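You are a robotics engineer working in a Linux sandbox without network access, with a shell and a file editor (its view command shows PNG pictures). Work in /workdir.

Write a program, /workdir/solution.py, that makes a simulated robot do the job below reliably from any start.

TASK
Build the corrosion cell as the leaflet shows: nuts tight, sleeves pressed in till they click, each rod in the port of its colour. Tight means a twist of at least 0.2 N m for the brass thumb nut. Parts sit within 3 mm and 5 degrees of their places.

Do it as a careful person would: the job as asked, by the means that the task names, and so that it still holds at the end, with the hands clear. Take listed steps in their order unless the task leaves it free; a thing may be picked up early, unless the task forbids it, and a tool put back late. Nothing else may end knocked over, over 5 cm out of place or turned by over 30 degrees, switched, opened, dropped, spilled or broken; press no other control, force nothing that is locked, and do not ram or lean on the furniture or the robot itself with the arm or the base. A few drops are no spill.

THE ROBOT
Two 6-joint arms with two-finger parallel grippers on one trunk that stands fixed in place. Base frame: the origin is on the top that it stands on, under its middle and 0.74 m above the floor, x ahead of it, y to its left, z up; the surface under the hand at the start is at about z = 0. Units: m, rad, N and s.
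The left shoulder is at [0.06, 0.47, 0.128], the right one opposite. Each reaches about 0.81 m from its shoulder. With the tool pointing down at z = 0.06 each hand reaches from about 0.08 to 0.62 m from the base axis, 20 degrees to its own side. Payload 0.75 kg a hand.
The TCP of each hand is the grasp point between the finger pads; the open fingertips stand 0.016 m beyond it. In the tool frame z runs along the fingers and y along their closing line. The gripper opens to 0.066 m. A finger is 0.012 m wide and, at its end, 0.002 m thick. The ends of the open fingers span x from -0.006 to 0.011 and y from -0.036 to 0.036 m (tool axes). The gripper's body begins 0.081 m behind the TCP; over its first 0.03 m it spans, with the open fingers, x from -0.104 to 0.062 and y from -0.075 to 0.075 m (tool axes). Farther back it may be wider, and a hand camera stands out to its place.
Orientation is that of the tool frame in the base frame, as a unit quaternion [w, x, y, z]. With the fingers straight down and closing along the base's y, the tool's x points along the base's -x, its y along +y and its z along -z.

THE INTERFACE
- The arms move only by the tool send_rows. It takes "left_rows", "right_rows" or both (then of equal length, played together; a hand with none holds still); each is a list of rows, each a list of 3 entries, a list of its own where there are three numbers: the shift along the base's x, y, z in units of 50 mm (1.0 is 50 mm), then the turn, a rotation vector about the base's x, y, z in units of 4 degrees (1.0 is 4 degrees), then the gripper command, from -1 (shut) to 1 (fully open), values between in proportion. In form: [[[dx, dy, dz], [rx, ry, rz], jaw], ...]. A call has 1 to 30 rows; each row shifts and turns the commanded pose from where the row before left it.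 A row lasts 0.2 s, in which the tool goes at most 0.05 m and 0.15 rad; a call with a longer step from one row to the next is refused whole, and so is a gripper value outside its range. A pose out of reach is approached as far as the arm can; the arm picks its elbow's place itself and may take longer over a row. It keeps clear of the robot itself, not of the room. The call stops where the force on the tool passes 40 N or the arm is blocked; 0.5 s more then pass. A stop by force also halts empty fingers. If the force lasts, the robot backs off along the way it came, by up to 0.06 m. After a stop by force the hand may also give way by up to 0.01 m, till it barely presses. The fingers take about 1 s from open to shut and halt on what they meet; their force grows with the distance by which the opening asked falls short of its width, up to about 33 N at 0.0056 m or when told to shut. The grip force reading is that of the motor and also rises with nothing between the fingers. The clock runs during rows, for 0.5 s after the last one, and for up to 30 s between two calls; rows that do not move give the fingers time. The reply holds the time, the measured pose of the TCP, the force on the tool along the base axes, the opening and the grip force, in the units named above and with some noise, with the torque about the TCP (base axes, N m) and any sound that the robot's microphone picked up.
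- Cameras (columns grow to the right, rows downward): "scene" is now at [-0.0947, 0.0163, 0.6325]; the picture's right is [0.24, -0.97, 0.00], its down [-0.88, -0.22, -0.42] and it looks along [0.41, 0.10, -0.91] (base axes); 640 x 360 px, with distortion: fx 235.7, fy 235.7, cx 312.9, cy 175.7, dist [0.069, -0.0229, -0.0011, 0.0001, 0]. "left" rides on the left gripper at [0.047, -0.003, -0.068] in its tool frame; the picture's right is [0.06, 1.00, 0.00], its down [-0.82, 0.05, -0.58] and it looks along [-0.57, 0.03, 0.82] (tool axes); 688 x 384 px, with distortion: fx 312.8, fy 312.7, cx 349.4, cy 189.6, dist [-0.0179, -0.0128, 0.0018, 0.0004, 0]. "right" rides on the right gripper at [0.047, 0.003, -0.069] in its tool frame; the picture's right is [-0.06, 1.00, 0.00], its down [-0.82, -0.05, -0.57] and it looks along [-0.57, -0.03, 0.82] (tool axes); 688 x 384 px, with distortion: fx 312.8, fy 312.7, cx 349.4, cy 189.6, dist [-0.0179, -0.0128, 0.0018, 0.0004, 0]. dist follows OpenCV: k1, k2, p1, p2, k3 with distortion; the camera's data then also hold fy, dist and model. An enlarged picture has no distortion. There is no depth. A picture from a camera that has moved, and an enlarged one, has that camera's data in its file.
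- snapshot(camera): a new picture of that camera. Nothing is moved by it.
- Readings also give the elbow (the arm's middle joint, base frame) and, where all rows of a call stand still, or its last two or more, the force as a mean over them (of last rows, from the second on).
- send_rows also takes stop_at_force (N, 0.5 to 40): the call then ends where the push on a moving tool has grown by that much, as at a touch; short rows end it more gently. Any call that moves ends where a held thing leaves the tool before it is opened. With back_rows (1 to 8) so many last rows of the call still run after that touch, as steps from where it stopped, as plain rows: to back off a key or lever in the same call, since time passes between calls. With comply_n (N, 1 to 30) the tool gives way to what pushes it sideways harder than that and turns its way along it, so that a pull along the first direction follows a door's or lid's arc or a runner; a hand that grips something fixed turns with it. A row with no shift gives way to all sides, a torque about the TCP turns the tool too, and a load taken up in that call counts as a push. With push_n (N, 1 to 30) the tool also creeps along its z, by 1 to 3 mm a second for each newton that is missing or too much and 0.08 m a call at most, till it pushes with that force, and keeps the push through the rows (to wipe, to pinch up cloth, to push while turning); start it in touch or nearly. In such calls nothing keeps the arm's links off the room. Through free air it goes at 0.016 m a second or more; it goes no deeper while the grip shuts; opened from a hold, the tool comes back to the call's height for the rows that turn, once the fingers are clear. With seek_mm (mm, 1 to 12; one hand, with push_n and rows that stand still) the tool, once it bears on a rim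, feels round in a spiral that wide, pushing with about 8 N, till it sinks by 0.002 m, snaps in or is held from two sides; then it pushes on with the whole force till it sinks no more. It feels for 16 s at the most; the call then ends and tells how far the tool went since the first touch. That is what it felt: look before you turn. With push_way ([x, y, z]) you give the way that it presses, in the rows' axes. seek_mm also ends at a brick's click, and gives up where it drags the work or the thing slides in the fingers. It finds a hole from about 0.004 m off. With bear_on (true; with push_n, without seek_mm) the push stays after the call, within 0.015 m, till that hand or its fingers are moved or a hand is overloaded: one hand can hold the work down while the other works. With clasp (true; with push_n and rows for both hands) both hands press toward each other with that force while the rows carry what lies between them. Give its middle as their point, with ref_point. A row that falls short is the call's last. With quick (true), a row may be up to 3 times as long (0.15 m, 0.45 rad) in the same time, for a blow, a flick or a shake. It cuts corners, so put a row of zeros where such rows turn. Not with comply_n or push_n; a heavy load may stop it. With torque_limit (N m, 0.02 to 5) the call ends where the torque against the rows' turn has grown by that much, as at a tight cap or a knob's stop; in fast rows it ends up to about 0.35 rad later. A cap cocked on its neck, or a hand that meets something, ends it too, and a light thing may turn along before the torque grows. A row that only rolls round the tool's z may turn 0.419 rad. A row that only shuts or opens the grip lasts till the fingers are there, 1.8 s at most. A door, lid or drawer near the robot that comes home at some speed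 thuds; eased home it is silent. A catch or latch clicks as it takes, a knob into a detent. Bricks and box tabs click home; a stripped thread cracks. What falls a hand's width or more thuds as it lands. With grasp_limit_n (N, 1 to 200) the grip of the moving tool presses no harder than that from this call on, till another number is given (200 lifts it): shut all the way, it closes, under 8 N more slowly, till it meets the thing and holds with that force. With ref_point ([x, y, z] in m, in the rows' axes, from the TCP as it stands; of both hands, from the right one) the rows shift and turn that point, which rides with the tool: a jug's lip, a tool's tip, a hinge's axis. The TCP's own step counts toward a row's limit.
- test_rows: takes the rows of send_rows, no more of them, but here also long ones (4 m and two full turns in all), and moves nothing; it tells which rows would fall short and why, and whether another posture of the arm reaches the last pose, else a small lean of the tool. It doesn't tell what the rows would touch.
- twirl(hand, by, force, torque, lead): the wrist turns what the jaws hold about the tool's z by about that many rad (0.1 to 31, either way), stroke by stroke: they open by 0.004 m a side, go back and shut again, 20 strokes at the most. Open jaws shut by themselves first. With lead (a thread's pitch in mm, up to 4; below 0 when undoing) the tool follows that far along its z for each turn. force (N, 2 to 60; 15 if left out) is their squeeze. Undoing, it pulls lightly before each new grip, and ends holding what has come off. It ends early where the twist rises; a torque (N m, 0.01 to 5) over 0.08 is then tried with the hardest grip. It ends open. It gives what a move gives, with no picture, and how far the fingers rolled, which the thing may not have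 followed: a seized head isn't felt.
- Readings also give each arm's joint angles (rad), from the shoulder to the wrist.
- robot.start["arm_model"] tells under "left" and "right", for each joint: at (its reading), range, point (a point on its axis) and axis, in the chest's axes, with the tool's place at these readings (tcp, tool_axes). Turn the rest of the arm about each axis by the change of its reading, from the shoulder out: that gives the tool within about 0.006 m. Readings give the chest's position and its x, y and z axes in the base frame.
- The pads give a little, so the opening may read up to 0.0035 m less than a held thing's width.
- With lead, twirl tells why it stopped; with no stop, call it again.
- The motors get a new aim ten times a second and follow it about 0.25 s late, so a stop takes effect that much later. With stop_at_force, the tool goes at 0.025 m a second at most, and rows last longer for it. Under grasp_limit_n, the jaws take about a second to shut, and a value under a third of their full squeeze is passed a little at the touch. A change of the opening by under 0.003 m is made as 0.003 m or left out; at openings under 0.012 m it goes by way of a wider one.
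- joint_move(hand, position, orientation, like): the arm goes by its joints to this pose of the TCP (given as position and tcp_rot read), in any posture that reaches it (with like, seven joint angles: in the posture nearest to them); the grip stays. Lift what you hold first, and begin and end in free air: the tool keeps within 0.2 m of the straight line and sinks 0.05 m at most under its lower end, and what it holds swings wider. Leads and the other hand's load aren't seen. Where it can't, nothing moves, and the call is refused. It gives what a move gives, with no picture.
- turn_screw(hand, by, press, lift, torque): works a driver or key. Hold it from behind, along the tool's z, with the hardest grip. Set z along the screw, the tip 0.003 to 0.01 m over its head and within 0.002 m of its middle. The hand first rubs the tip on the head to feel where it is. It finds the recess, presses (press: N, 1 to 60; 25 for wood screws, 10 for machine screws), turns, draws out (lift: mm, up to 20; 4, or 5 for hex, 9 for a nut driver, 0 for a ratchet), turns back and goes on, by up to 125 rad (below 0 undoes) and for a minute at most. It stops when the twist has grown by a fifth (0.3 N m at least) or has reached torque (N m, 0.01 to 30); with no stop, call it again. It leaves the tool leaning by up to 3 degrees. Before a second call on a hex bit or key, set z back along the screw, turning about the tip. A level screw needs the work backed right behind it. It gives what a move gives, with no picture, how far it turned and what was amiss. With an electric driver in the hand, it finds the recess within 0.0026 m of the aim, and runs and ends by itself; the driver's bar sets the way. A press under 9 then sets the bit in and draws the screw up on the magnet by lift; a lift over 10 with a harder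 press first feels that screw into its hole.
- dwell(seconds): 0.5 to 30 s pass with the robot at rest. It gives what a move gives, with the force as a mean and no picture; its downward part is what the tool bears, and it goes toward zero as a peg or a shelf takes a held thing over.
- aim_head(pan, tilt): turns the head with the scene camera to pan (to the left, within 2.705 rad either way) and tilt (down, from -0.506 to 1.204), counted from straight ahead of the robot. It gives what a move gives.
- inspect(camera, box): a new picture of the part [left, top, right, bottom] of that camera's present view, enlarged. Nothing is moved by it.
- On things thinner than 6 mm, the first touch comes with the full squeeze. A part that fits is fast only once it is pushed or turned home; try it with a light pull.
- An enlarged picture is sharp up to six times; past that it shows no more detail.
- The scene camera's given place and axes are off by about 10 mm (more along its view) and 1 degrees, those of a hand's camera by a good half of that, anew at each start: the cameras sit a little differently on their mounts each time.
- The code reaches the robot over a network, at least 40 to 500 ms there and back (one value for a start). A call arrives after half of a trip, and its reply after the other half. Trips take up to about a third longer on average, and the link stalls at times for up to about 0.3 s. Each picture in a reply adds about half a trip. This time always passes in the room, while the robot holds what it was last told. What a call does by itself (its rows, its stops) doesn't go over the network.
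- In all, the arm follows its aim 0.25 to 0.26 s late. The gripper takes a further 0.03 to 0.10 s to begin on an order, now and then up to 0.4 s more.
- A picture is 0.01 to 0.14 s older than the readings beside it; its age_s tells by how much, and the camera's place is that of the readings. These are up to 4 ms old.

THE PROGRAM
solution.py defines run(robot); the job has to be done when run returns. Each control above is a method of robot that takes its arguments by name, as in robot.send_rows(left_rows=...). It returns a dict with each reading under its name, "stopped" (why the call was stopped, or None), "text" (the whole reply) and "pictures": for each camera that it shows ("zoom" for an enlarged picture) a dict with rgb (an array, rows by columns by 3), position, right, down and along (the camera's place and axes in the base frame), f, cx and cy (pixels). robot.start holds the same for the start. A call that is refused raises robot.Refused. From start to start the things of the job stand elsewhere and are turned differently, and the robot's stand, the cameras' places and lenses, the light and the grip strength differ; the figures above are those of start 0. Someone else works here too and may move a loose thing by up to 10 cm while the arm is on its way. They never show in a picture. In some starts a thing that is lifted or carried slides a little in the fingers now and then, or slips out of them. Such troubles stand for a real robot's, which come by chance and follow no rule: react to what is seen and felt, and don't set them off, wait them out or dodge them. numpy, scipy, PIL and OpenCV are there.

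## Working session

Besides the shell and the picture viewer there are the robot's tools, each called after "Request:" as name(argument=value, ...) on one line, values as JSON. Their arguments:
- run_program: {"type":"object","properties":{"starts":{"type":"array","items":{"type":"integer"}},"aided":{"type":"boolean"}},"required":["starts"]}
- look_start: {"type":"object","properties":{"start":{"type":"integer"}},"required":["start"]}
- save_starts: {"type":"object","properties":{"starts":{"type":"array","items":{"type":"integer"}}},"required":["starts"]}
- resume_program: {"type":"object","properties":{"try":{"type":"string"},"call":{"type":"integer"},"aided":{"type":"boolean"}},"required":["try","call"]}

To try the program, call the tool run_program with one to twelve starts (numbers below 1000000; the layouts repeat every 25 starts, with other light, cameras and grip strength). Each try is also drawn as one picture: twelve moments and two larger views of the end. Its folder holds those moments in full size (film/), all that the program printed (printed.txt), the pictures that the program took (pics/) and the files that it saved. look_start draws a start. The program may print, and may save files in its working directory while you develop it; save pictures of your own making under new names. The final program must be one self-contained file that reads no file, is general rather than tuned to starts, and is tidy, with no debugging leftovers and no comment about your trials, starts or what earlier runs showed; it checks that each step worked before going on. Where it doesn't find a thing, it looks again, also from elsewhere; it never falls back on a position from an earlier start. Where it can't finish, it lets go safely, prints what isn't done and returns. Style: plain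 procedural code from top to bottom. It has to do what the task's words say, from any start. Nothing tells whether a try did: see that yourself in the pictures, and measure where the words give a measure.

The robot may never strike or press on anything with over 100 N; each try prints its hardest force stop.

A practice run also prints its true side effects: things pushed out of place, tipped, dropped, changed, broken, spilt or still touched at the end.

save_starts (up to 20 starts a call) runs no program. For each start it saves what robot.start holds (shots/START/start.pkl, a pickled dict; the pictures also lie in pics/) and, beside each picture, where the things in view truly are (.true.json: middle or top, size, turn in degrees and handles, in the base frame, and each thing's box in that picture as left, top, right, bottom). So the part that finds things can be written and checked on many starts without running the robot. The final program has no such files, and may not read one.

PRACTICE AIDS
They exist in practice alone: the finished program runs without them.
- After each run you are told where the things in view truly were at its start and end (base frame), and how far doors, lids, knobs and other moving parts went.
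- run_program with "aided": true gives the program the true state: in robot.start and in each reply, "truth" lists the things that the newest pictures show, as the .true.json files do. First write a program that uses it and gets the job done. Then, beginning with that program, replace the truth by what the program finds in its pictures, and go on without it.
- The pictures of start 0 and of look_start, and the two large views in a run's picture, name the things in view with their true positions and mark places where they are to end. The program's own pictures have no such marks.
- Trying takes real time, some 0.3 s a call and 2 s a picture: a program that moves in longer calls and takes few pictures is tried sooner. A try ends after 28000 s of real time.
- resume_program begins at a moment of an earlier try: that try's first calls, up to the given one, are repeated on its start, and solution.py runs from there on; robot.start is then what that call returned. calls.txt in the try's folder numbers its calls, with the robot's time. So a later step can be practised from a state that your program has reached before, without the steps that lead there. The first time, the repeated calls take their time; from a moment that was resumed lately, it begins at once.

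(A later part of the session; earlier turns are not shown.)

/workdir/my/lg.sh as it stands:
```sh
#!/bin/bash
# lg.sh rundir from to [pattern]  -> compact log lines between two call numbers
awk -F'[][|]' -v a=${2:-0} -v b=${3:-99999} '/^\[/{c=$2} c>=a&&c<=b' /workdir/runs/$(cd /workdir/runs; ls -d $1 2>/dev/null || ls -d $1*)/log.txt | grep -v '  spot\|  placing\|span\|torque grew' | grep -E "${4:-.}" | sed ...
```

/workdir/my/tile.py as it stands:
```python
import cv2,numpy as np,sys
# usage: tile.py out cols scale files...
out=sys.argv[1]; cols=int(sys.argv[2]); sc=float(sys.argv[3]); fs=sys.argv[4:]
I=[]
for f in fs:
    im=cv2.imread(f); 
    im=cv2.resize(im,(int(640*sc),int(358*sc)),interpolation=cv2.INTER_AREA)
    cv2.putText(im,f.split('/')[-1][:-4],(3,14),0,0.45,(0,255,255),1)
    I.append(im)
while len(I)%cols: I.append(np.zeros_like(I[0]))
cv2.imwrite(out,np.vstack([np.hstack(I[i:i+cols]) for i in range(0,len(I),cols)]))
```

Request:
run_program(starts=[228,37,137,129,136,177,39,229,43,231,232,233])

```text
start 228: the program ran to its end; ended at 2489 s after 1224 calls; force stops 1, the hardest at 40 N; side effects: none; picture: runs/057_start228/film.png
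truly, at the start (base frame, m): cell stand middle [0.201, 0.011, 0.06], turned 84.0 degrees; glass jar middle [0.195, 0.169, 0.041], turned -81.0 degrees; orange rim gasket middle [0.365, 0.076, 0.006], turned 80.0 degrees; white cell lid middle [0.446, 0.364, 0.014], turned 111.0 degrees; green specimen rod middle [0.357, -0.321, 0.077], turned -92.0 degrees; purple gas tube middle [0.354, -0.413, 0.068], turned -92.0 degrees; red graphite rod middle [0.36, -0.183, 0.068], turned -92.0 degrees; red graphite rod middle [0.355, -0.367, 0.068], turned -92.0 degrees; blue reference electrode middle [0.358, -0.275, 0.068], turned -92.0 degrees; yellow temperature probe middle [0.359, -0.229, 0.068], turned -92.0 degrees; brass thumb nut middle [0.054, -0.152, 0.008], turned -156.0 degrees; brass thumb nut middle [0.241, -0.142, 0.008], turned -91.0 degrees; brass thumb nut middle [0.424, -0.313, 0.008], turned -32.0 degrees; black port sleeve middle [0.366, -0.116, 0.012], turned -125.0 degrees; black port sleeve middle [0.119, -0.283, 0.012], turned 152.0 degrees; black port sleeve middle [0.184, -0.309, 0.012], turned 141.0 degrees
truly, at the end (base frame, m): cell stand middle [0.201, 0.011, 0.06], turned 83.0 degrees; glass jar middle [0.201, 0.011, 0.05], turned -47.0 degrees; white cell lid middle [0.201, 0.011, 0.108], turned 83.0 degrees; green specimen rod middle [0.201, 0.011, 0.101], turned -93.0 degrees; purple gas tube middle [0.169, 0.015, 0.092], turned -112.0 degrees; red graphite rod middle [0.187, -0.018, 0.092], turned -102.0 degrees; red graphite rod middle [0.195, 0.044, 0.092], turned -77.0 degrees; blue reference electrode middle [0.225, -0.011, 0.092], turned 5.0 degrees; yellow temperature probe middle [0.23, 0.027, 0.092], turned -142.0 degrees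; brass thumb nut middle [0.244, 0.059, 0.111], turned 73.0 degrees; brass thumb nut middle [0.232, -0.046, 0.111], turned -81.0 degrees; brass thumb nut middle [0.136, 0.018, 0.111], turned 7.0 degrees; black port sleeve middle [0.168, 0.015, 0.107], turned -150.0 degrees; black port sleeve middle [0.201, 0.011, 0.125], turned 156.0 degrees; black port sleeve middle [0.23, 0.027, 0.107], turned 156.0 degrees; black port sleeve middle [0.225, -0.011, 0.107], turned 31.0 degrees
Trouble: the right arm was stopped on its way: stopped in row 7 (right hand): the held thing left the tool; the commanded pose is now the measured one
Trouble: the right arm was stopped on its way: stopped in row 6 (right hand): the held thing left the tool; the commanded pose is now the measured one
Trouble: the nut does not lie as it seemed to
Trouble: the nut has slid far in the fingers
Trouble: the right arm was stopped on its way: stopped in row 3 (right hand): the force on the tool passed its limit at 40 N (the readings are from after the stop); the commanded pose is now the measured one
Trouble: the nut does not lie as it seemed to
Trouble: the nut does not lie as it seemed to
The cell is built.
calls 1224 clock 2489 real 3634

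start 37: the program ran to its end; ended at 1681 s after 853 calls; force stops 0; side effects: none; picture: runs/057_start37/film.png
truly, at the start (base frame, m): cell stand middle [0.33, -0.05, 0.06], turned -90.0 degrees; glass jar middle [0.213, 0.117, 0.041], turned -96.0 degrees; orange rim gasket middle [0.406, 0.12, 0.006], turned -66.0 degrees; white cell lid middle [0.312, 0.323, 0.014], turned 29.0 degrees; green specimen rod middle [0.411, -0.336, 0.077], turned -88.0 degrees; purple gas tube middle [0.414, -0.428, 0.068], turned -88.0 degrees; red graphite rod middle [0.407, -0.198, 0.068], turned -88.0 degrees; red graphite rod middle [0.413, -0.382, 0.068], turned -88.0 degrees; blue reference electrode middle [0.41, -0.29, 0.068], turned -88.0 degrees; yellow temperature probe middle [0.409, -0.244, 0.068], turned -88.0 degrees; brass thumb nut middle [0.327, -0.422, 0.008], turned -8.0 degrees; brass thumb nut middle [0.479, -0.281, 0.008], turned -179.0 degrees; brass thumb nut middle [0.441, -0.076, 0.008], turned -104.0 degrees; black port sleeve middle [0.209, -0.465, 0.012], turned 168.0 degrees; black port sleeve middle [0.202, -0.012, 0.012], turned 102.0 degrees; black port sleeve middle [0.097, -0.225, 0.012], turned -125.0 degrees
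truly, at the end (base frame, m): cell stand middle [0.33, -0.05, 0.06], turned -90.0 degrees; glass jar middle [0.33, -0.05, 0.05], turned -62.0 degrees; white cell lid middle [0.33, -0.05, 0.108], turned -90.0 degrees; green specimen rod middle [0.329, -0.05, 0.101], turned -109.0 degrees; purple gas tube middle [0.363, -0.051, 0.092], turned -89.0 degrees; red graphite rod middle [0.34, -0.082, 0.092], turned -94.0 degrees; red graphite rod middle [0.34, -0.019, 0.092], turned 66.0 degrees; blue reference electrode middle [0.303, -0.03, 0.092], turned -129.0 degrees; yellow temperature probe middle [0.303, -0.069, 0.092], turned -144.0 degrees; brass thumb nut middle [0.395, -0.051, 0.111], turned -87.0 degrees; brass thumb nut middle [0.292, -0.103, 0.111], turned -164.0 degrees; brass thumb nut middle [0.293, 0.003, 0.111], turned 14.0 degrees; black port sleeve middle [0.33, -0.05, 0.125], turned -84.0 degrees; black port sleeve middle [0.303, -0.031, 0.107], turned -118.0 degrees; black port sleeve middle [0.34, -0.019, 0.107], turned -101.0 degrees; black port sleeve middle [0.303, -0.07, 0.107], turned 108.0 degrees
The cell is built.
calls 853 clock 1681 real 2334

start 137: the program ran to its end; ended at 1458 s after 852 calls; force stops 0; side effects: none; picture: runs/057_start137/film.png
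truly, at the start (base frame, m): cell stand middle [0.33, -0.05, 0.06], turned -90.0 degrees; glass jar middle [0.213, 0.117, 0.041], turned -96.0 degrees; orange rim gasket middle [0.406, 0.12, 0.006], turned -66.0 degrees; white cell lid middle [0.312, 0.323, 0.014], turned 29.0 degrees; green specimen rod middle [0.411, -0.336, 0.077], turned -88.0 degrees; purple gas tube middle [0.414, -0.428, 0.068], turned -88.0 degrees; red graphite rod middle [0.407, -0.198, 0.068], turned -88.0 degrees; red graphite rod middle [0.413, -0.382, 0.068], turned -88.0 degrees; blue reference electrode middle [0.41, -0.29, 0.068], turned -88.0 degrees; yellow temperature probe middle [0.409, -0.244, 0.068], turned -88.0 degrees; brass thumb nut middle [0.327, -0.422, 0.008], turned -8.0 degrees; brass thumb nut middle [0.479, -0.281, 0.008], turned -179.0 degrees; brass thumb nut middle [0.441, -0.076, 0.008], turned -104.0 degrees; black port sleeve middle [0.209, -0.465, 0.012], turned 168.0 degrees; black port sleeve middle [0.202, -0.012, 0.012], turned 102.0 degrees; black port sleeve middle [0.097, -0.225, 0.012], turned -125.0 degrees
truly, at the end (base frame, m): cell stand middle [0.33, -0.051, 0.06], turned -91.0 degrees; glass jar middle [0.329, -0.052, 0.05], turned -48.0 degrees; orange rim gasket middle [0.329, -0.052, 0.088], turned -17.0 degrees; white cell lid middle [0.329, -0.05, 0.108], turned -91.0 degrees; green specimen rod middle [0.329, -0.051, 0.101], turned -115.0 degrees; purple gas tube middle [0.363, -0.051, 0.092], turned -89.0 degrees; red graphite rod middle [0.339, -0.082, 0.092], turned -94.0 degrees; red graphite rod middle [0.341, -0.019, 0.092], turned 60.0 degrees; blue reference electrode middle [0.303, -0.031, 0.092], turned -130.0 degrees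; yellow temperature probe middle [0.303, -0.069, 0.092], turned -144.0 degrees; brass thumb nut middle [0.395, -0.052, 0.111], turned 92.0 degrees; brass thumb nut middle [0.292, -0.103, 0.111], turned -97.0 degrees; brass thumb nut middle [0.293, 0.003, 0.111], turned 1.0 degrees; black port sleeve middle [0.34, -0.019, 0.107], turned 88.0 degrees; black port sleeve middle [0.362, -0.051, 0.107], turned -180.0 degrees; black port sleeve middle [0.329, -0.05, 0.125], turned -146.0 degrees
The cell is built.
calls 852 clock 1458 real 2167

start 129: the program ran to its end; ended at 1704 s after 865 calls; force stops 0; side effects: none; picture: runs/057_start129/film.png
truly, at the start (base frame, m): cell stand middle [0.242, -0.028, 0.06], turned -92.0 degrees; glass jar middle [0.167, 0.173, 0.041], turned -104.0 degrees; orange rim gasket middle [0.354, 0.146, 0.006], turned -102.0 degrees; white cell lid middle [0.286, 0.358, 0.014], turned 43.0 degrees; green specimen rod middle [0.388, -0.201, 0.077], turned -89.0 degrees; purple gas tube middle [0.389, -0.293, 0.068], turned -89.0 degrees; red graphite rod middle [0.385, -0.063, 0.068], turned -89.0 degrees; red graphite rod middle [0.389, -0.247, 0.068], turned -89.0 degrees; blue reference electrode middle [0.387, -0.155, 0.068], turned -89.0 degrees; yellow temperature probe middle [0.386, -0.109, 0.068], turned -89.0 degrees; brass thumb nut middle [0.309, -0.186, 0.008], turned -150.0 degrees; brass thumb nut middle [0.378, -0.375, 0.008], turned 164.0 degrees; brass thumb nut middle [0.168, -0.333, 0.008], turned 53.0 degrees; black port sleeve middle [0.126, -0.077, 0.012], turned 99.0 degrees; black port sleeve middle [0.393, -0.506, 0.012], turned -110.0 degrees; black port sleeve middle [0.547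, -0.245, 0.012], turned 79.0 degrees
truly, at the end (base frame, m): cell stand middle [0.241, -0.03, 0.06], turned -92.0 degrees; glass jar middle [0.242, -0.03, 0.05], turned -72.0 degrees; orange rim gasket middle [0.242, -0.03, 0.088], turned -67.0 degrees; white cell lid middle [0.241, -0.03, 0.108], turned -92.0 degrees; green specimen rod middle [0.241, -0.03, 0.101], turned -102.0 degrees; purple gas tube middle [0.274, -0.031, 0.092], turned 23.0 degrees; red graphite rod middle [0.253, 0.001, 0.092], turned -107.0 degrees; red graphite rod middle [0.25, -0.062, 0.092], turned -92.0 degrees; blue reference electrode middle [0.216, -0.01, 0.092], turned -142.0 degrees; yellow temperature probe middle [0.214, -0.048, 0.092], turned -147.0 degrees; brass thumb nut middle [0.306, -0.033, 0.111], turned 88.0 degrees; brass thumb nut middle [0.202, -0.082, 0.111], turned 155.0 degrees; brass thumb nut middle [0.206, 0.024, 0.111], turned 67.0 degrees; black port sleeve middle [0.253, 0.001, 0.107], turned 121.0 degrees; black port sleeve middle [0.274, -0.032, 0.107], turned -73.0 degrees; black port sleeve middle [0.242, -0.03, 0.125], turned 176.0 degrees
Trouble: the nut is not where it was
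Trouble: the nut does not lie as it seemed to
Trouble: the nut does not lie as it seemed to
Trouble: the nut does not lie as it seemed to
Trouble: the nut does not lie as it seemed to
The cell is built.
calls 865 clock 1704 real 2476

start 136: the program ran to its end; ended at 1690 s after 853 calls; force stops 0; side effects: none; picture: runs/057_start136/film.png
truly, at the start (base frame, m): cell stand middle [0.252, -0.006, 0.06], turned -93.0 degrees; glass jar middle [0.172, 0.195, 0.041], turned -63.0 degrees; orange rim gasket middle [0.359, 0.194, 0.006], turned -93.0 degrees; white cell lid middle [0.36, 0.36, 0.014], turned 80.0 degrees; green specimen rod middle [0.393, -0.292, 0.077], turned -87.0 degrees; purple gas tube middle [0.397, -0.384, 0.068], turned -87.0 degrees; red graphite rod middle [0.386, -0.154, 0.068], turned -87.0 degrees; red graphite rod middle [0.395, -0.338, 0.068], turned -87.0 degrees; blue reference electrode middle [0.391, -0.246, 0.068], turned -87.0 degrees; yellow temperature probe middle [0.388, -0.2, 0.068], turned -87.0 degrees; brass thumb nut middle [0.369, -0.47, 0.008], turned 104.0 degrees; brass thumb nut middle [0.234, -0.202, 0.008], turned -105.0 degrees; brass thumb nut middle [0.125, -0.032, 0.008], turned -28.0 degrees; black port sleeve middle [0.265, -0.141, 0.012], turned 36.0 degrees; black port sleeve middle [0.395, 0.016, 0.012], turned -8.0 degrees; black port sleeve middle [0.393, -0.102, 0.012], turned -71.0 degrees
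truly, at the end (base frame, m): cell stand middle [0.251, -0.008, 0.06], turned -94.0 degrees; glass jar middle [0.251, -0.007, 0.05], turned -32.0 degrees; white cell lid middle [0.251, -0.008, 0.108], turned -94.0 degrees; green specimen rod middle [0.251, -0.008, 0.101], turned -95.0 degrees; purple gas tube middle [0.284, -0.011, 0.092], turned 29.0 degrees; red graphite rod middle [0.263, 0.023, 0.092], turned -110.0 degrees; red graphite rod middle [0.259, -0.04, 0.092], turned 64.0 degrees; blue reference electrode middle [0.226, 0.013, 0.092], turned -131.0 degrees; yellow temperature probe middle [0.223, -0.026, 0.092], turned -150.0 degrees; brass thumb nut middle [0.21, -0.059, 0.111], turned 87.0 degrees; brass thumb nut middle [0.316, -0.012, 0.111], turned -151.0 degrees; brass thumb nut middle [0.217, 0.048, 0.111], turned -10.0 degrees; black port sleeve middle [0.223, -0.026, 0.107], turned 19.0 degrees; black port sleeve middle [0.263, 0.022, 0.107], turned -146.0 degrees; black port sleeve middle [0.284, -0.011, 0.107], turned -134.0 degrees; black port sleeve middle [0.226, 0.013, 0.107], turned 4.0 degrees
The cell is built.
calls 853 clock 1690 real 2389

start 177: the program ran to its end; ended at 1653 s after 865 calls; force stops 0; side effects: none; picture: runs/057_start177/film.png
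truly, at the start (base frame, m): cell stand middle [0.326, -0.06, 0.06], turned -88.0 degrees; glass jar middle [0.158, -0.043, 0.041], turned -8.0 degrees; orange rim gasket middle [0.406, 0.137, 0.006], turned -106.0 degrees; white cell lid middle [0.314, 0.32, 0.014], turned -18.0 degrees; green specimen rod middle [0.409, -0.319, 0.077], turned -94.0 degrees; purple gas tube middle [0.403, -0.41, 0.068], turned -94.0 degrees; red graphite rod middle [0.419, -0.181, 0.068], turned -94.0 degrees; red graphite rod middle [0.406, -0.364, 0.068], turned -94.0 degrees; blue reference electrode middle [0.412, -0.273, 0.068], turned -94.0 degrees; yellow temperature probe middle [0.415, -0.227, 0.068], turned -94.0 degrees; brass thumb nut middle [0.188, -0.137, 0.008], turned 78.0 degrees; brass thumb nut middle [0.139, -0.234, 0.008], turned -49.0 degrees; brass thumb nut middle [0.28, -0.341, 0.008], turned -164.0 degrees; black port sleeve middle [0.448, -0.062, 0.012], turned -96.0 degrees; black port sleeve middle [0.273, -0.182, 0.012], turned 177.0 degrees; black port sleeve middle [0.487, -0.466, 0.012], turned -170.0 degrees
truly, at the end (base frame, m): cell stand middle [0.325, -0.062, 0.06], turned -88.0 degrees; glass jar middle [0.325, -0.062, 0.05], turned -53.0 degrees; white cell lid middle [0.325, -0.062, 0.108], turned -88.0 degrees; green specimen rod middle [0.325, -0.062, 0.101], turned -118.0 degrees; purple gas tube middle [0.358, -0.062, 0.092], turned 38.0 degrees; red graphite rod middle [0.337, -0.094, 0.092], turned -103.0 degrees; red graphite rod middle [0.334, -0.031, 0.092], turned 59.0 degrees; blue reference electrode middle [0.298, -0.044, 0.092], turned -152.0 degrees; yellow temperature probe middle [0.3, -0.083, 0.092], turned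 -143.0 degrees; brass thumb nut middle [0.287, -0.01, 0.111], turned -15.0 degrees; brass thumb nut middle [0.39, -0.06, 0.111], turned -59.0 degrees; brass thumb nut middle [0.289, -0.116, 0.111], turned -146.0 degrees; black port sleeve middle [0.325, -0.062, 0.125], turned -180.0 degrees; black port sleeve middle [0.299, -0.083, 0.107], turned -158.0 degrees; black port sleeve middle [0.336, -0.093, 0.107], turned -89.0 degrees; black port sleeve middle [0.335, -0.031, 0.107], turned -58.0 degrees
The cell is built.
calls 865 clock 1653 real 2392

start 39: the program ran to its end; ended at 1635 s after 937 calls; force stops 0; side effects: none; picture: runs/057_start39/film.png
truly, at the start (base frame, m): cell stand middle [0.386, -0.057, 0.06], turned -3.0 degrees; glass jar middle [0.304, 0.111, 0.041], turned -88.0 degrees; orange rim gasket middle [0.203, -0.014, 0.006], turned 89.0 degrees; white cell lid middle [0.199, 0.283, 0.014], turned -65.0 degrees; green specimen rod middle [0.428, -0.34, 0.077], turned -91.0 degrees; purple gas tube middle [0.427, -0.432, 0.068], turned -91.0 degrees; red graphite rod middle [0.429, -0.202, 0.068], turned -91.0 degrees; red graphite rod middle [0.427, -0.386, 0.068], turned -91.0 degrees; blue reference electrode middle [0.428, -0.294, 0.068], turned -91.0 degrees; yellow temperature probe middle [0.429, -0.248, 0.068], turned -91.0 degrees; brass thumb nut middle [0.545, -0.395, 0.008], turned -123.0 degrees; brass thumb nut middle [0.321, -0.262, 0.008], turned 117.0 degrees; brass thumb nut middle [0.33, -0.469, 0.008], turned 35.0 degrees; black port sleeve middle [0.137, -0.37, 0.012], turned -110.0 degrees; black port sleeve middle [0.55, -0.311, 0.012], turned 64.0 degrees; black port sleeve middle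 [0.432, -0.516, 0.012], turned 101.0 degrees
truly, at the end (base frame, m): cell stand middle [0.386, -0.057, 0.06], turned -3.0 degrees; glass jar middle [0.386, -0.057, 0.05], turned -167.0 degrees; white cell lid middle [0.386, -0.057, 0.108], turned -3.0 degrees; green specimen rod middle [0.386, -0.056, 0.101], turned -119.0 degrees; purple gas tube middle [0.388, -0.023, 0.092], turned -10.0 degrees; red graphite rod middle [0.355, -0.044, 0.092], turned -174.0 degrees; red graphite rod middle [0.418, -0.048, 0.092], turned 6.0 degrees; blue reference electrode middle [0.365, -0.082, 0.092], turned -59.0 degrees; yellow temperature probe middle [0.404, -0.084, 0.092], turned -85.0 degrees; brass thumb nut middle [0.437, -0.097, 0.111], turned -4.0 degrees; brass thumb nut middle [0.39, 0.008, 0.111], turned 114.0 degrees; brass thumb nut middle [0.331, -0.091, 0.111], turned 92.0 degrees; black port sleeve middle [0.386, -0.057, 0.125], turned -147.0 degrees; black port sleeve middle [0.365, -0.082, 0.107], turned -168.0 degrees; black port sleeve middle [0.355, -0.045, 0.107], turned -39.0 degrees; black port sleeve middle [0.388, -0.024, 0.107], turned -131.0 degrees
Trouble: the left arm's views do not agree
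The cell is built.
calls 937 clock 1635 real 2414

start 229: the program ran to its end; ended at 1834 s after 865 calls; force stops 0; side effects: none; picture: runs/057_start229/film.png
truly, at the start (base frame, m): cell stand middle [0.242, -0.028, 0.06], turned -92.0 degrees; glass jar middle [0.167, 0.173, 0.041], turned -104.0 degrees; orange rim gasket middle [0.354, 0.145, 0.006], turned -102.0 degrees; white cell lid middle [0.286, 0.358, 0.014], turned 43.0 degrees; green specimen rod middle [0.388, -0.201, 0.077], turned -89.0 degrees; purple gas tube middle [0.389, -0.293, 0.068], turned -89.0 degrees; red graphite rod middle [0.385, -0.063, 0.068], turned -89.0 degrees; red graphite rod middle [0.388, -0.247, 0.068], turned -89.0 degrees; blue reference electrode middle [0.387, -0.155, 0.068], turned -89.0 degrees; yellow temperature probe middle [0.386, -0.109, 0.068], turned -89.0 degrees; brass thumb nut middle [0.309, -0.187, 0.008], turned -150.0 degrees; brass thumb nut middle [0.378, -0.375, 0.008], turned 164.0 degrees; brass thumb nut middle [0.168, -0.333, 0.008], turned 53.0 degrees; black port sleeve middle [0.126, -0.077, 0.012], turned 99.0 degrees; black port sleeve middle [0.393, -0.506, 0.012], turned -110.0 degrees; black port sleeve middle [0.547, -0.245, 0.012], turned 79.0 degrees
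truly, at the end (base frame, m): cell stand middle [0.241, -0.028, 0.06], turned -92.0 degrees; glass jar middle [0.242, -0.029, 0.05], turned -72.0 degrees; orange rim gasket middle [0.241, -0.029, 0.088], turned -175.0 degrees; white cell lid middle [0.242, -0.028, 0.108], turned -93.0 degrees; green specimen rod middle [0.242, -0.028, 0.101], turned -102.0 degrees; purple gas tube middle [0.275, -0.03, 0.092], turned 28.0 degrees; red graphite rod middle [0.25, -0.06, 0.092], turned -92.0 degrees; red graphite rod middle [0.253, 0.003, 0.092], turned -112.0 degrees; blue reference electrode middle [0.216, -0.008, 0.092], turned -142.0 degrees; yellow temperature probe middle [0.214, -0.046, 0.092], turned -152.0 degrees; brass thumb nut middle [0.206, 0.026, 0.111], turned 109.0 degrees; brass thumb nut middle [0.202, -0.08, 0.111], turned 158.0 degrees; brass thumb nut middle [0.306, -0.031, 0.111], turned -4.0 degrees; black port sleeve middle [0.275, -0.03, 0.107], turned 91.0 degrees; black port sleeve middle [0.216, -0.008, 0.107], turned 7.0 degrees; black port sleeve middle [0.242, -0.028, 0.125], turned 146.0 degrees
Trouble: the nut is not where it was
The cell is built.
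calls 865 clock 1834 real 2585

start 43: the program ran to its end; ended at 1520 s after 836 calls; force stops 0; side effects: none; picture: runs/057_start43/film.png
truly, at the start (base frame, m): cell stand middle [0.268, 0.009, 0.06], turned -86.0 degrees; glass jar middle [0.237, 0.174, 0.041], turned -69.0 degrees; orange rim gasket middle [0.375, 0.165, 0.006], turned -90.0 degrees; white cell lid middle [0.35, 0.397, 0.014], turned -84.0 degrees; green specimen rod middle [0.38, -0.273, 0.077], turned -90.0 degrees; purple gas tube middle [0.38, -0.365, 0.068], turned -90.0 degrees; red graphite rod middle [0.38, -0.135, 0.068], turned -90.0 degrees; red graphite rod middle [0.38, -0.319, 0.068], turned -90.0 degrees; blue reference electrode middle [0.38, -0.227, 0.068], turned -90.0 degrees; yellow temperature probe middle [0.38, -0.181, 0.068], turned -90.0 degrees; brass thumb nut middle [0.514, -0.238, 0.008], turned -142.0 degrees; brass thumb nut middle [0.164, -0.335, 0.008], turned 123.0 degrees; brass thumb nut middle [0.208, -0.408, 0.008], turned 101.0 degrees; black port sleeve middle [0.131, -0.151, 0.012], turned -30.0 degrees; black port sleeve middle [0.585, -0.323, 0.012], turned -136.0 degrees; black port sleeve middle [0.107, 0.022, 0.012], turned 112.0 degrees
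truly, at the end (base frame, m): cell stand middle [0.269, 0.009, 0.06], turned -86.0 degrees; glass jar middle [0.269, 0.009, 0.05], turned -38.0 degrees; orange rim gasket middle [0.269, 0.008, 0.088], turned -61.0 degrees; white cell lid middle [0.269, 0.01, 0.108], turned -86.0 degrees; green specimen rod middle [0.269, 0.009, 0.101], turned -105.0 degrees; purple gas tube middle [0.302, 0.012, 0.092], turned -95.0 degrees; red graphite rod middle [0.277, 0.041, 0.092], turned -106.0 degrees; red graphite rod middle [0.282, -0.021, 0.092], turned -90.0 degrees; blue reference electrode middle [0.241, 0.027, 0.092], turned -121.0 degrees; yellow temperature probe middle [0.244, -0.011, 0.092], turned -140.0 degrees; brass thumb nut middle [0.235, -0.046, 0.111], turned -86.0 degrees; brass thumb nut middle [0.333, 0.014, 0.111], turned -77.0 degrees; brass thumb nut middle [0.228, 0.06, 0.111], turned -72.0 degrees; black port sleeve middle [0.302, 0.012, 0.107], turned 59.0 degrees; black port sleeve middle [0.241, 0.027, 0.107], turned 179.0 degrees; black port sleeve middle [0.277, 0.042, 0.107], turned 46.0 degrees
The cell is built.
calls 836 clock 1520 real 2181

start 231: the program ran to its end; ended at 3248 s after 1466 calls; force stops 0; side effects: none; picture: runs/057_start231/film.png
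truly, at the start (base frame, m): cell stand middle [0.307, -0.006, 0.06], turned -97.0 degrees; glass jar middle [0.142, 0.143, 0.041], turned -95.0 degrees; orange rim gasket middle [0.362, 0.163, 0.006], turned -81.0 degrees; white cell lid middle [0.27, 0.365, 0.014], turned -132.0 degrees; green specimen rod middle [0.38, -0.273, 0.077], turned -90.0 degrees; purple gas tube middle [0.38, -0.365, 0.068], turned -90.0 degrees; red graphite rod middle [0.38, -0.135, 0.068], turned -90.0 degrees; red graphite rod middle [0.38, -0.319, 0.068], turned -90.0 degrees; blue reference electrode middle [0.38, -0.227, 0.068], turned -90.0 degrees; yellow temperature probe middle [0.38, -0.181, 0.068], turned -90.0 degrees; brass thumb nut middle [0.363, -0.488, 0.008], turned -20.0 degrees; brass thumb nut middle [0.314, -0.423, 0.008], turned -35.0 degrees; brass thumb nut middle [0.266, -0.15, 0.008], turned 106.0 degrees; black port sleeve middle [0.217, -0.134, 0.012], turned -89.0 degrees; black port sleeve middle [0.18, -0.093, 0.012], turned 58.0 degrees; black port sleeve middle [0.143, -0.173, 0.012], turned 13.0 degrees
truly, at the end (base frame, m): cell stand middle [0.308, -0.007, 0.06], turned -97.0 degrees; glass jar middle [0.308, -0.007, 0.05], turned -54.0 degrees; white cell lid middle [0.308, -0.007, 0.108], turned -98.0 degrees; green specimen rod middle [0.308, -0.007, 0.101], turned -107.0 degrees; purple gas tube middle [0.341, -0.011, 0.092], turned 0.0 degrees; red graphite rod middle [0.323, 0.023, 0.092], turned -115.0 degrees; red graphite rod middle [0.314, -0.039, 0.092], turned -93.0 degrees; blue reference electrode middle [0.284, 0.017, 0.092], turned -124.0 degrees; yellow temperature probe middle [0.279, -0.022, 0.092], turned -152.0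 degrees; brass thumb nut middle [0.264, -0.055, 0.111], turned 19.0 degrees; brass thumb nut middle [0.278, 0.051, 0.111], turned -15.0 degrees; brass thumb nut middle [0.372, -0.015, 0.111], turned -8.0 degrees; black port sleeve middle [0.279, -0.022, 0.107], turned 58.0 degrees; black port sleeve middle [0.314, -0.039, 0.107], turned -43.0 degrees; black port sleeve middle [0.322, 0.023, 0.107], turned -3.0 degrees; black port sleeve middle [0.308, -0.007, 0.125], turned 11.0 degrees
Trouble: the sleeve is not where it was
Trouble: the sleeve is not where it was
The cell is built.
calls 1466 clock 3248 real 4873

start 232: the program ran to its end; ended at 1710 s after 931 calls; force stops 0; side effects: none; picture: runs/057_start232/film.png
truly, at the start (base frame, m): cell stand middle [0.33, 0.0, 0.06], turned -90.0 degrees; glass jar middle [0.205, 0.16, 0.041], turned -85.0 degrees; orange rim gasket middle [0.424, 0.176, 0.006], turned -84.0 degrees; white cell lid middle [0.336, 0.39, 0.014], turned 139.0 degrees; green specimen rod middle [0.45, -0.31, 0.077], turned -90.0 degrees; purple gas tube middle [0.451, -0.402, 0.068], turned -90.0 degrees; red graphite rod middle [0.449, -0.172, 0.068], turned -90.0 degrees; red graphite rod middle [0.451, -0.356, 0.068], turned -90.0 degrees; blue reference electrode middle [0.45, -0.264, 0.068], turned -90.0 degrees; yellow temperature probe middle [0.45, -0.218, 0.068], turned -90.0 degrees; brass thumb nut middle [0.563, -0.232, 0.008], turned 84.0 degrees; brass thumb nut middle [0.514, -0.326, 0.008], turned -59.0 degrees; brass thumb nut middle [0.247, -0.443, 0.008], turned 116.0 degrees; black port sleeve middle [0.32, -0.131, 0.012], turned -115.0 degrees; black port sleeve middle [0.257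, -0.222, 0.012], turned -22.0 degrees; black port sleeve middle [0.389, -0.269, 0.012], turned -109.0 degrees
truly, at the end (base frame, m): cell stand middle [0.33, 0.0, 0.06], turned -90.0 degrees; glass jar middle [0.331, 0.0, 0.05], turned -51.0 degrees; white cell lid middle [0.33, 0.0, 0.108], turned -90.0 degrees; green specimen rod middle [0.33, 0.0, 0.101], turned -102.0 degrees; purple gas tube middle [0.363, 0.0, 0.092], turned -93.0 degrees; red graphite rod middle [0.34, 0.031, 0.092], turned -107.0 degrees; red graphite rod middle [0.34, -0.031, 0.092], turned -100.0 degrees; blue reference electrode middle [0.303, 0.02, 0.092], turned -115.0 degrees; yellow temperature probe middle [0.303, -0.019, 0.092], turned -149.0 degrees; brass thumb nut middle [0.292, -0.053, 0.111], turned -19.0 degrees; brass thumb nut middle [0.395, 0.0, 0.111], turned 129.0 degrees; brass thumb nut middle [0.293, 0.053, 0.111], turned 0.0 degrees; black port sleeve middle [0.303, 0.02, 0.107], turned -69.0 degrees; black port sleeve middle [0.303, -0.019, 0.107], turned -23.0 degrees; black port sleeve middle [0.363, 0.0, 0.107], turned -76.0 degrees; black port sleeve middle [0.34, 0.032, 0.107], turned 91.0 degrees
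The cell is built.
calls 931 clock 1710 real 2529

start 233: the program ran to its end; ended at 1635 s after 892 calls; force stops 0; side effects: none; picture: runs/057_start233/film.png
truly, at the start (base frame, m): cell stand middle [0.279, 0.002, 0.06], turned -5.0 degrees; glass jar middle [0.284, 0.18, 0.041], turned -65.0 degrees; orange rim gasket middle [0.432, 0.207, 0.006], turned -86.0 degrees; white cell lid middle [0.326, 0.382, 0.014], turned 174.0 degrees; green specimen rod middle [0.394, -0.308, 0.077], turned -93.0 degrees; purple gas tube middle [0.388, -0.4, 0.068], turned -93.0 degrees; red graphite rod middle [0.401, -0.171, 0.068], turned -93.0 degrees; red graphite rod middle [0.391, -0.354, 0.068], turned -93.0 degrees; blue reference electrode middle [0.396, -0.262, 0.068], turned -93.0 degrees; yellow temperature probe middle [0.399, -0.216, 0.068], turned -93.0 degrees; brass thumb nut middle [0.358, -0.504, 0.008], turned -88.0 degrees; brass thumb nut middle [0.281, -0.306, 0.008], turned 49.0 degrees; brass thumb nut middle [0.293, -0.167, 0.008], turned -159.0 degrees; black port sleeve middle [0.251, -0.375, 0.012], turned -37.0 degrees; black port sleeve middle [0.467, -0.324, 0.012], turned 2.0 degrees; black port sleeve middle [0.405, 0.023, 0.012], turned 118.0 degrees
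truly, at the end (base frame, m): cell stand middle [0.278, 0.002, 0.06], turned -7.0 degrees; glass jar middle [0.277, 0.002, 0.05], turned -129.0 degrees; white cell lid middle [0.277, 0.002, 0.108], turned -7.0 degrees; green specimen rod middle [0.278, 0.002, 0.101], turned -108.0 degrees; purple gas tube middle [0.281, 0.035, 0.092], turned -40.0 degrees; red graphite rod middle [0.31, 0.009, 0.092], turned -169.0 degrees; red graphite rod middle [0.248, 0.017, 0.092], turned -174.0 degrees; blue reference electrode middle [0.255, -0.022, 0.092], turned -84.0 degrees; yellow temperature probe middle [0.294, -0.026, 0.092], turned -84.0 degrees; brass thumb nut middle [0.326, -0.041, 0.111], turned -84.0 degrees; brass thumb nut middle [0.22, -0.029, 0.111], turned 23.0 degrees; brass thumb nut middle [0.285, 0.066, 0.111], turned 108.0 degrees; black port sleeve middle [0.248, 0.016, 0.107], turned 62.0 degrees; black port sleeve middle [0.255, -0.022, 0.107], turned 11.0 degrees; black port sleeve middle [0.281, 0.035, 0.107], turned -126.0 degrees; black port sleeve middle [0.31, 0.009, 0.107], turned 16.0 degrees
The cell is built.
calls 892 clock 1635 real 2359
```

```bash
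cd /workdir; cp -r src my/backup/src_057; python3 my/drag.py 057; grep -h 'aside' runs/057_*/log.txt | awk '{print $NF}' | sort -n | awk '{a[NR]=$1} END{print NR,a[int(NR*.5)],a[int(NR*.9)],a[int(NR*.99)],a[NR]}'; grep -c '   low ' runs/057_*/log.txt | tr '\n' ' '; echo; echo 228; W=190 my/lg.sh 057_start228 150 620 'STEP|TROUBLE|PLAN|searching|>|load|closed |lie .*evidence ([2-9][0-9]|1[0-9][0-9])' | head -90
```

```text
057_start129    0.4  1.6  0.3  0.1  0.2  0.5  total  1.9 mm -1.0 deg  max regrip 1.7 turn 1.8 low -1.6
057_start136    0.6  1.0  1.0  1.0  1.0  0.7  total  2.2 mm -0.5 deg  max regrip 1.8 turn 1.9 low -2.0
057_start137    0.6  0.6  0.8  0.7  0.6  0.1  total  0.6 mm -1.0 deg  max regrip 2.0 turn 1.6 low -3.3
057_start177    0.5  2.1  0.2  0.4  0.7  0.8  total  2.1 mm -0.3 deg  max regrip 2.9 turn 2.9 low -3.0
057_start228    0.4  0.1  0.4  0.6  0.2  0.1  total  1.1 mm -0.8 deg  max regrip 1.7 turn 2.3 low -1.3
057_start229    0.4  0.3  0.4  0.1  0.3  0.3  total  0.6 mm -1.2 deg  max regrip 2.6 turn 2.9 low -2.3
057_start231    0.7  0.6  0.1  0.5  1.0  0.6  total  0.9 mm -0.7 deg  max regrip 2.1 turn 2.5 low -1.8
057_start232    0.4  0.5  0.7  1.2  1.8  1.2  total  0.9 mm -0.6 deg  max regrip 2.8 turn 2.9 low -1.5
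057_start233    0.8  0.7  0.8  0.4  0.8  0.4  total  1.4 mm -2.2 deg  max regrip 2.0 turn 2.6 low -2.1
057_start37     0.7  0.6  0.4  0.1  0.8  0.3  total  0.6 mm -0.6 deg  max regrip 2.5 turn 1.9 low -2.6
057_start39     0.4  0.8  0.4  1.3  0.7  1.0  total  0.4 mm -0.4 deg  max regrip 2.6 turn 3.0 low -2.7
057_start43     0.4  0.6  0.5  0.2  0.9  1.1  total  0.8 mm -0.2 deg  max regrip 1.3 turn 2.1 low -1.5
regrip 344 [1.  1.4 1.8 2.  2.5] [-2.9 -2.2  0.2  1.5  2.1]
turn 379 [1.  1.5 2.  2.2 2.8] [-2.6 -1.7  0.4  2.1  2.6]
686 1.0 1.8 2.7 3.3
runs/057_start129/log.txt:0 runs/057_start136/log.txt:0 runs/057_start137/log.txt:0 runs/057_start177/log.txt:2 runs/057_start228/log.txt:0 runs/057_start229/log.txt:1 runs/057_start231/log.txt:1 runs/057_start232/log.txt:0 runs/057_start233/log.txt:0 runs/057_start37/log.txt:0 runs/057_start39/log.txt:0 runs/057_start43/log.txt:0 
228
158 STEP install_next ['nut'] 
158 PLAN nut right [70. 0.] 2.0154913450336367 0
161 lie nut #39 [ 47.14 -147.97 0. ] (46.4 -147.9 -0.1 | -0.2 0.1 -0.0) tilt 0 evidence 93 share 0.82 
165 closed in (-0.4 0.9 -0.7 | -0.1 0.3 -0.1)
167 closed 0.0258 33.3
168 > send_rows F [0.4, 0.6, -0.3] w 0 | stopped in row 7 (right hand): the held thing left the tool; the commanded pose is now the measured one
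168 TROUBLE the right arm was stopped on its way: stopped in row 7 (right hand): the held thing left the tool; the commanded pose is now the measured one File "solution.py", line 819, in pla
170 STEP install_next ['nut'] 
183 searching ['nut'] [[-0.01, -0.13], [0.31, 0.06], [0.25, 0.04], [0.21, 0.03]]
186 lie nut #44 [ -10. -126. 0.] (-10.1 -125.6 15.3 | -0.1 -0.2 117.3) tilt 180 evidence 56 share 0.62 
186 PLAN nut right [30. -5.] 2.3545424519623386 0
188 lie nut #45 [ 419.84 -301.52 0. ] (419.7 -303.8 -0.8 | -0.2 0.2 0.0) tilt 0 evidence 104 share 0.88 
192 closed in (0 0.5 -0.7 | -0.1 0 -0.2)
194 closed 0.0261 32.7
196 load nut #48 0.87 [-1.49 -0.8 -0.2 0.02 -1.16 0. ] (420.4 -304.8 40.1 | -1.1 -0.5 0.2) 
198 load nut #49 0.86 [ 0. -0.02 0.02 0. 0.01 -0. ] (125.2 21.2 151.4 | 0.3 0.8 44.8) 
202 load nut #51 0.87 [ 0.03 0. -0.04 -0.04 0.09 -0. ] (124.8 22.2 130.7 | 0 -1.3 45.2) 
210 STEP install_next ['nut'] 
210 PLAN nut right [60. 0.] 2.012597799831266 0
212 lie nut #54 [ 233.49 -134.98 0. ] (233.1 -135.4 -0.7 | 0.3 0.2 -0.0) tilt 0 evidence 88 share 0.81 
219 closed in (0.1 0.1 0.1 | 0.1 -0.1 0.1)
221 closed 0.0261 32.9
223 load nut #57 0.84 [-0.89 -0.16 -1.13 -0.15 1.18 0. ] (232.6 -136.4 39.6 | 0.9 1.2 -0.1) 
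225 load nut #58 0.79 [ 0.1 -0.02 -0.18 -0. 0.04 -0. ] (223.1 -40.0 158.5 | -0.2 -0.4 10.1) 
229 load nut #60 0.81 [-0.03 0. 0.05 0.09 0.02 -0. ] (223.2 -40.3 125.3 | -0.3 -0.6 10.1) 
244 STEP install_next ['nut'] 
244 PLAN nut None None inf 0
244 PLAN RESCUE nut (-10.1 -125.6 15.3 | -0.1 -0.2 117.3) inf None
244 PLAN RESCUE nut (-10.1 -125.6 15.3 | -0.1 -0.2 117.3) 2.724541553519959 ('right', np.float64(0.011), array([180., 45.]), '(204.6 205.5 13.0 | 43.9 36.8 40.0)')
246 lie nut #63 [ -10.11 -125.61 0.24] (-8.4 -127.2 16.3 | -0.2 -0.5 144.7) tilt 179 evidence 67 share 0.64 
251 closed in (-0.4 -0.5 0.4 | 0 0 0.0)
252 closed 0.0261 32.4
253 > send_rows F [-0.8, 0.2, 1.0] w 0 | stopped in row 6 (right hand): the held thing left the tool; the commanded pose is now the measured one
253 TROUBLE the right arm was stopped on its way: stopped in row 6 (right hand): the held thing left the tool; the commanded pose is now the measured one File "solution.py", line 819, in pla
255 STEP install_next ['nut'] 
269 searching ['nut'] [[0.01, -0.13], [0.27, 0.04], [0.15, 0.04], [0.21, 0.03]]
272 lie nut #67 [ 4. -128. 0.] (5.0 -131.1 1.6 | -0.6 -1.0 -0.0) tilt 1 evidence 44 share 0.60 
273 lie nut #68 [ 12. -142. 0.] (5.0 -131.2 1.6 | -0.5 -1.0 -0.0) tilt 1 evidence 40 share 0.58 
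305 lie nut #97 [214. 38. 104.] (216.2 36.2 114.2 | -0.1 0.2 -105.2) tilt 180 evidence 26 share 0.60 
325 lie nut #116 [216. 36. 104.] (217.6 35.8 116.7 | -1.3 0.8 115.7) tilt 178 evidence 24 share 0.61 
347 lie nut #135 [ 10. -130. 0.] (7.5 -129.6 -3.5 | -0.3 0.1 0.0) tilt 0 evidence 29 share 0.67 
452 lie nut #224 [ 6. -132. 0.] (6.3 -130.8 15.7 | -0.5 -0.2 37.1) tilt 180 evidence 44 share 0.67 
481 lie nut #251 [ 528. -210. 104.] (526.7 -207.6 114.4 | -18.4 53.3 106.3) tilt 80 evidence 30 share 0.49 
521 lie nut #287 [452. -32. 15.4] (441.8 -27.8 27.6 | 56.7 0.3 0.2) tilt 82 evidence 40 share 0.58 
538 PLAN nut right [130. 10.] 2.655840398762245 0
542 lie nut #302 [ 5.04 -131.12 1.55] (6.4 -131.2 21.5 | -0.7 0.2 -28.1) tilt 179 evidence 54 share 0.82 
542 TROUBLE the nut does not lie as it seemed to File "solution.py", line 1456, in check_lie
544 STEP install_next ['nut'] 
544 PLAN nut None None inf 0
544 PLAN RESCUE nut (6.4 -131.2 21.5 | -0.7 0.2 -28.1) inf None
544 PLAN RESCUE nut (6.4 -131.2 21.5 | -0.7 0.2 -28.1) 2.105165534722242 ('left', np.float64(0.011), array([190., 50.]), '(216.6 207.6 13.0 | -53.8 19.6 160.0)')
549 lie nut #303 [ 6.33 -131.16 6.37] (12.7 -127.1 17.3 | 1.5 0.2 15.0) tilt 179 evidence 38 share 0.57 
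555 closed in (-0.3 0.2 0.3 | 0 0.1 -0.1)
556 closed 0.0258 32.8
558 load nut #305 0.60 [-2.66 0.21 8.16 0.07 -1.3 0. ] (39.6 -122.5 52.6 | 0.4 0.2 55.9) 
558 TROUBLE the nut has slid far in the fingers File "solution.py", line 1647, in pick
560 load nut #306 0.68 [-0.25 -0.03 0.66 -0.02 -0.7 -0. ] (38.2 -123.1 106.0 | -0.6 0.1 -27.6) 
562 load nut #307 0.72 [-0.04 -0.01 0.07 0.05 -0.07 0. ] (10.9 -126.3 55.6 | 1.5 0.4 32.6) 
567 STEP install_next ['nut'] 
567 PLAN nut None None inf 0
567 PLAN RESCUE nut (12.6 -127.1 17.2 | 1.8 0.3 17.9) inf None
567 PLAN RESCUE nut (12.6 -127.1 17.2 | 1.8 0.3 17.9) 2.573451386542273 ('right', np.float64(0.011), array([340., -40.]), '(204.6 205.5 13.0 | 43.9 36.8 40.0)')
571 lie nut #308 [ 12.79 -127.1 1.81] (11.6 -126.3 13.3 | 0.6 0 -6.7) tilt 179 evidence 88 share 0.72 
575 > send_rows F [0.1, 1.2, 1.5] w 0.042 | stops so far: 1, the hardest at 40 N / stopped in row 3 (right hand): the force on the tool passed its limit at 40 N (the readings are from after 
575 TROUBLE the right arm was stopped on its way: stopped in row 3 (right hand): the force on the tool passed its limit at 40 N (the readings are from after the stop); the commanded pose is 
577 STEP install_next ['nut'] 
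577 PLAN nut None None inf 0
577 PLAN RESCUE nut (10.9 -125.6 10.7 | -1.6 0.3 -24.1) inf None
577 PLAN RESCUE nut (10.9 -125.6 10.7 | -1.6 0.3 -24.1) 3.746266232717543 ('left', np.float64(0.011), array([190., 50.]), '(216.6 207.6 13.0 | -53.8 19.6 160.0)')
583 lie nut #310 [ 10.7 -125.58 -4.66] (11.5 -125.4 13.3 | -0.2 0.7 -142.8) tilt 179 evidence 36 share 0.58 
588 closed in (0.8 -0.1 -0.7 | 0.2 0 0.3)
589 closed 0.0261 33.0
591 load nut #312 0.72 [-0.03 0.26 0.51 -1.28 0.17 -0.02] (46.2 -118.9 47.8 | -0.3 0.5 -112.9) 
594 load nut #313 0.74 [ 0.03 -0. -0.03 0. 0.03 -0. ] (216.6 206.9 54.2 | -53.9 19.5 170.9) 
599 PLAN nut None None inf 0
599 PLAN RESCUE nut (216.6 207.6 13.0 | -53.8 19.6 170.0) 2.3092507241274345 ('left', np.float64(0.011), array([160., -40.]), '(210.0 210.0 0 | 0 0.0 0.0)')
602 lie nut #314 [210. 210. 0.] (214.4 211.4 9.8 | -54.0 19.1 160.5) tilt 89 evidence 53 share 0.69 
606 closed in (0.6 0.1 0.3 | 0.1 0.1 0.1)
607 closed 0.0258 33.1
609 load nut #316 0.57 [-1.05 -0.56 4.23 0.44 6.97 -0.03] (188.5 222.7 51.4 | -53.8 18.7 160.4) 
611 load nut #317 0.65 [-0.07 0.15 0.07 -0.17 0.11 -0. ] (209.1 209.7 43.2 | -0.5 -0.6 169.4) 
617 PLAN nut left [300. 0.] 2.0099699940344316 0
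619 lie nut #318 [210. 210. 0.] (217.0 208.6 1.8 | -19.1 10.1 177.8) tilt 22 evidence 38 share 0.56 
619 TROUBLE the nut does not lie as it seemed to File "solution.py", line 1456, in check_lie
```

```bash
cd /workdir; W=190 my/lg.sh 057_start228 617 700 'STEP|TROUBLE|PLAN|searching|>|load|closed |lie |any way' | head -40; echo 129; W=190 my/lg.sh 057_start129 140 330 'STEP|TROUBLE|PLAN|searching|>|lie .*evidence ([2-9][0-9]|1[0-9][0-9])' | head -50; d=runs/057_start228/dbg; python3 my/tile.py my/a.png 3 0.62 $d/067_lie_nut.jpg $d/302_lie_nut.jpg $d/303_lie_nut.jpg $d/308_lie_nut.jpg $d/309_nut.jpg $d/310_lie_nut.jpg $d/318_lie_nut.jpg $d/319*.jpg $d/320*.jpg
```

```text
617 PLAN nut left [300. 0.] 2.0099699940344316 0
619 any way [(38, 0.56, 22, -1), (30, 0.62, 0, 4), (30, 0.61, 0, 4), (29, 0.62, 0, 4), (25, 0.57, 21, -1)]
619 lie nut #318 [210. 210. 0.] (217.0 208.6 1.8 | -19.1 10.1 177.8) tilt 22 evidence 38 share 0.56 
619 TROUBLE the nut does not lie as it seemed to File "solution.py", line 1456, in check_lie
621 STEP install_next ['nut'] 
621 PLAN nut None None inf 0
621 PLAN RESCUE nut (217.0 208.6 1.8 | -19.1 10.1 177.8) 1.4950450420947752 ('left', np.float64(0.011), array([330., 0.]), '(210.0 210.0 0 | 0 0.0 0.0)')
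623 any way [(87, 0.78, 0, 0), (85, 0.78, 0, 0), (56, 0.66, 19, -2), (55, 0.71, 25, -3), (55, 0.73, 25, -3)]
623 lie nut #319 [214.63 209.85 -1.24] (212.7 210.3 -0.3 | 0.2 0 -0.0) tilt 0 evidence 87 share 0.78 
623 TROUBLE the nut does not lie as it seemed to File "solution.py", line 1456, in check_lie
625 STEP install_next ['nut'] 
625 PLAN nut left [270. 0.] 2.036819767840198 0
627 any way [(36, 0.56, 1, 2), (34, 0.57, 22, 0), (23, 0.54, 23, 0), (21, 0.54, 0, 4), (20, 0.55, 0, 4)]
627 lie nut #320 [212.7 210.32 -0.27] (213.0 211.7 2.3 | -0.1 0.7 -0.0) tilt 1 evidence 36 share 0.56 
631 closed in (-0.8 -0.2 0.1 | -0.1 0.1 0.2)
633 closed 0.0261 33.0
635 load nut #323 0.75 [-0.56 -0.21 0.77 -0.26 -0.86 0. ] (211.9 210.4 39.0 | -0.1 1.0 -0.2) 
637 load nut #324 0.74 [ 0.01 0.03 1.5 0.05 -0.11 -0. ] (230.7 65.8 155.2 | 0.1 0.4 30.5) 
641 load nut #326 0.78 [-0.09 0. 0.14 0. -0.06 -0. ] (231.5 66.1 128.3 | -0.6 1.2 30.6) 
651 STEP run_down [] 
656 closed in (-0.6 0.2 -0.5 | 0 0 -0.1)
687 STEP run_down [] 
693 closed in (0.6 -0.1 0.3 | 0.2 0 -0.1)
129
159 STEP install_next ['nut'] 
159 PLAN nut right [150. 0.] 2.46474316727918 0
163 lie nut #39 [ 312.74 -187.71 0. ] (312.5 -188.1 -0.4 | 0.2 -0.2 -0.0) tilt 0 evidence 86 share 0.83 
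193 STEP install_next ['nut'] 
193 PLAN nut right [50. 0.] 2.0892971805858163 0
195 lie nut #48 [ 171.59 -333.41 0. ] (170.7 -334.5 -0.2 | 0.1 0.1 0.0) tilt 0 evidence 80 share 0.79 
236 STEP install_next ['nut'] 
236 PLAN nut right [40. 0.] 2.0139372182807422 0
238 lie nut #61 [ 381.17 -375.35 0. ] (379.9 -376.4 0 | 0.3 -0.1 0.0) tilt 0 evidence 91 share 0.81 
243 TROUBLE the nut is not where it was File "solution.py", line 1463, in locate
245 STEP install_next ['nut'] 
256 searching ['nut'] [[0.39, -0.43], [0.29, 0.04], [0.26, -0.06], [0.23, 0.01]]
259 lie nut #66 [ 394. -430. 0.] (393.3 -429.0 0.5 | 0 -0.1 -0.0) tilt 0 evidence 115 share 0.85 
259 PLAN nut right [0. 0.] 1.9793456690082931 0
261 lie nut #67 [ 393.26 -429.02 0.46] (396.8 -428.7 1.1 | -15.2 -3.6 -136.8) tilt 16 evidence 52 share 0.61 
261 TROUBLE the nut does not lie as it seemed to File "solution.py", line 1456, in check_lie
263 STEP install_next ['nut'] 
263 PLAN nut None None inf 0
263 PLAN RESCUE nut (396.8 -428.7 1.1 | -15.2 -3.6 -136.8) 1.7339775433785407 ('right', np.float64(0.011), array([210., -10.]), '(150.0 -180.0 0 | 0 0.0 0.0)')
265 lie nut #68 [ 394.98 -429.11 -1.05] (393.3 -430.0 -0.5 | 0.3 0.2 -0.0) tilt 0 evidence 126 share 0.90 
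265 TROUBLE the nut does not lie as it seemed to File "solution.py", line 1456, in check_lie
267 STEP install_next ['nut'] 
267 PLAN nut right [330. 0.] 2.0510526661105746 0
269 lie nut #69 [ 393.32 -430.01 -0.47] (393.9 -433.1 2.0 | -4.3 15.5 91.0) tilt 16 evidence 53 share 0.65 
269 TROUBLE the nut does not lie as it seemed to File "solution.py", line 1456, in check_lie
271 STEP install_next ['nut'] 
271 PLAN nut None None inf 0
271 PLAN RESCUE nut (393.9 -433.1 2.0 | -4.3 15.5 91.0) 1.5185338486083304 ('right', np.float64(0.011), array([290., 0.]), '(150.0 -180.0 0 | 0 0.0 0.0)')
273 lie nut #70 [ 393.36 -431.23 -0.27] (393.3 -429.9 -0.3 | -0.1 0.3 -0.0) tilt 0 evidence 87 share 0.78 
273 TROUBLE the nut does not lie as it seemed to File "solution.py", line 1456, in check_lie
275 STEP install_next ['nut'] 
275 PLAN nut right [70. 0.] 2.0603420169917106 0
277 lie nut #71 [ 393.33 -429.91 -0.34] (393.1 -429.9 0.3 | 0.1 0.1 -0.0) tilt 0 evidence 87 share 0.80 
301 STEP run_down [] 
```

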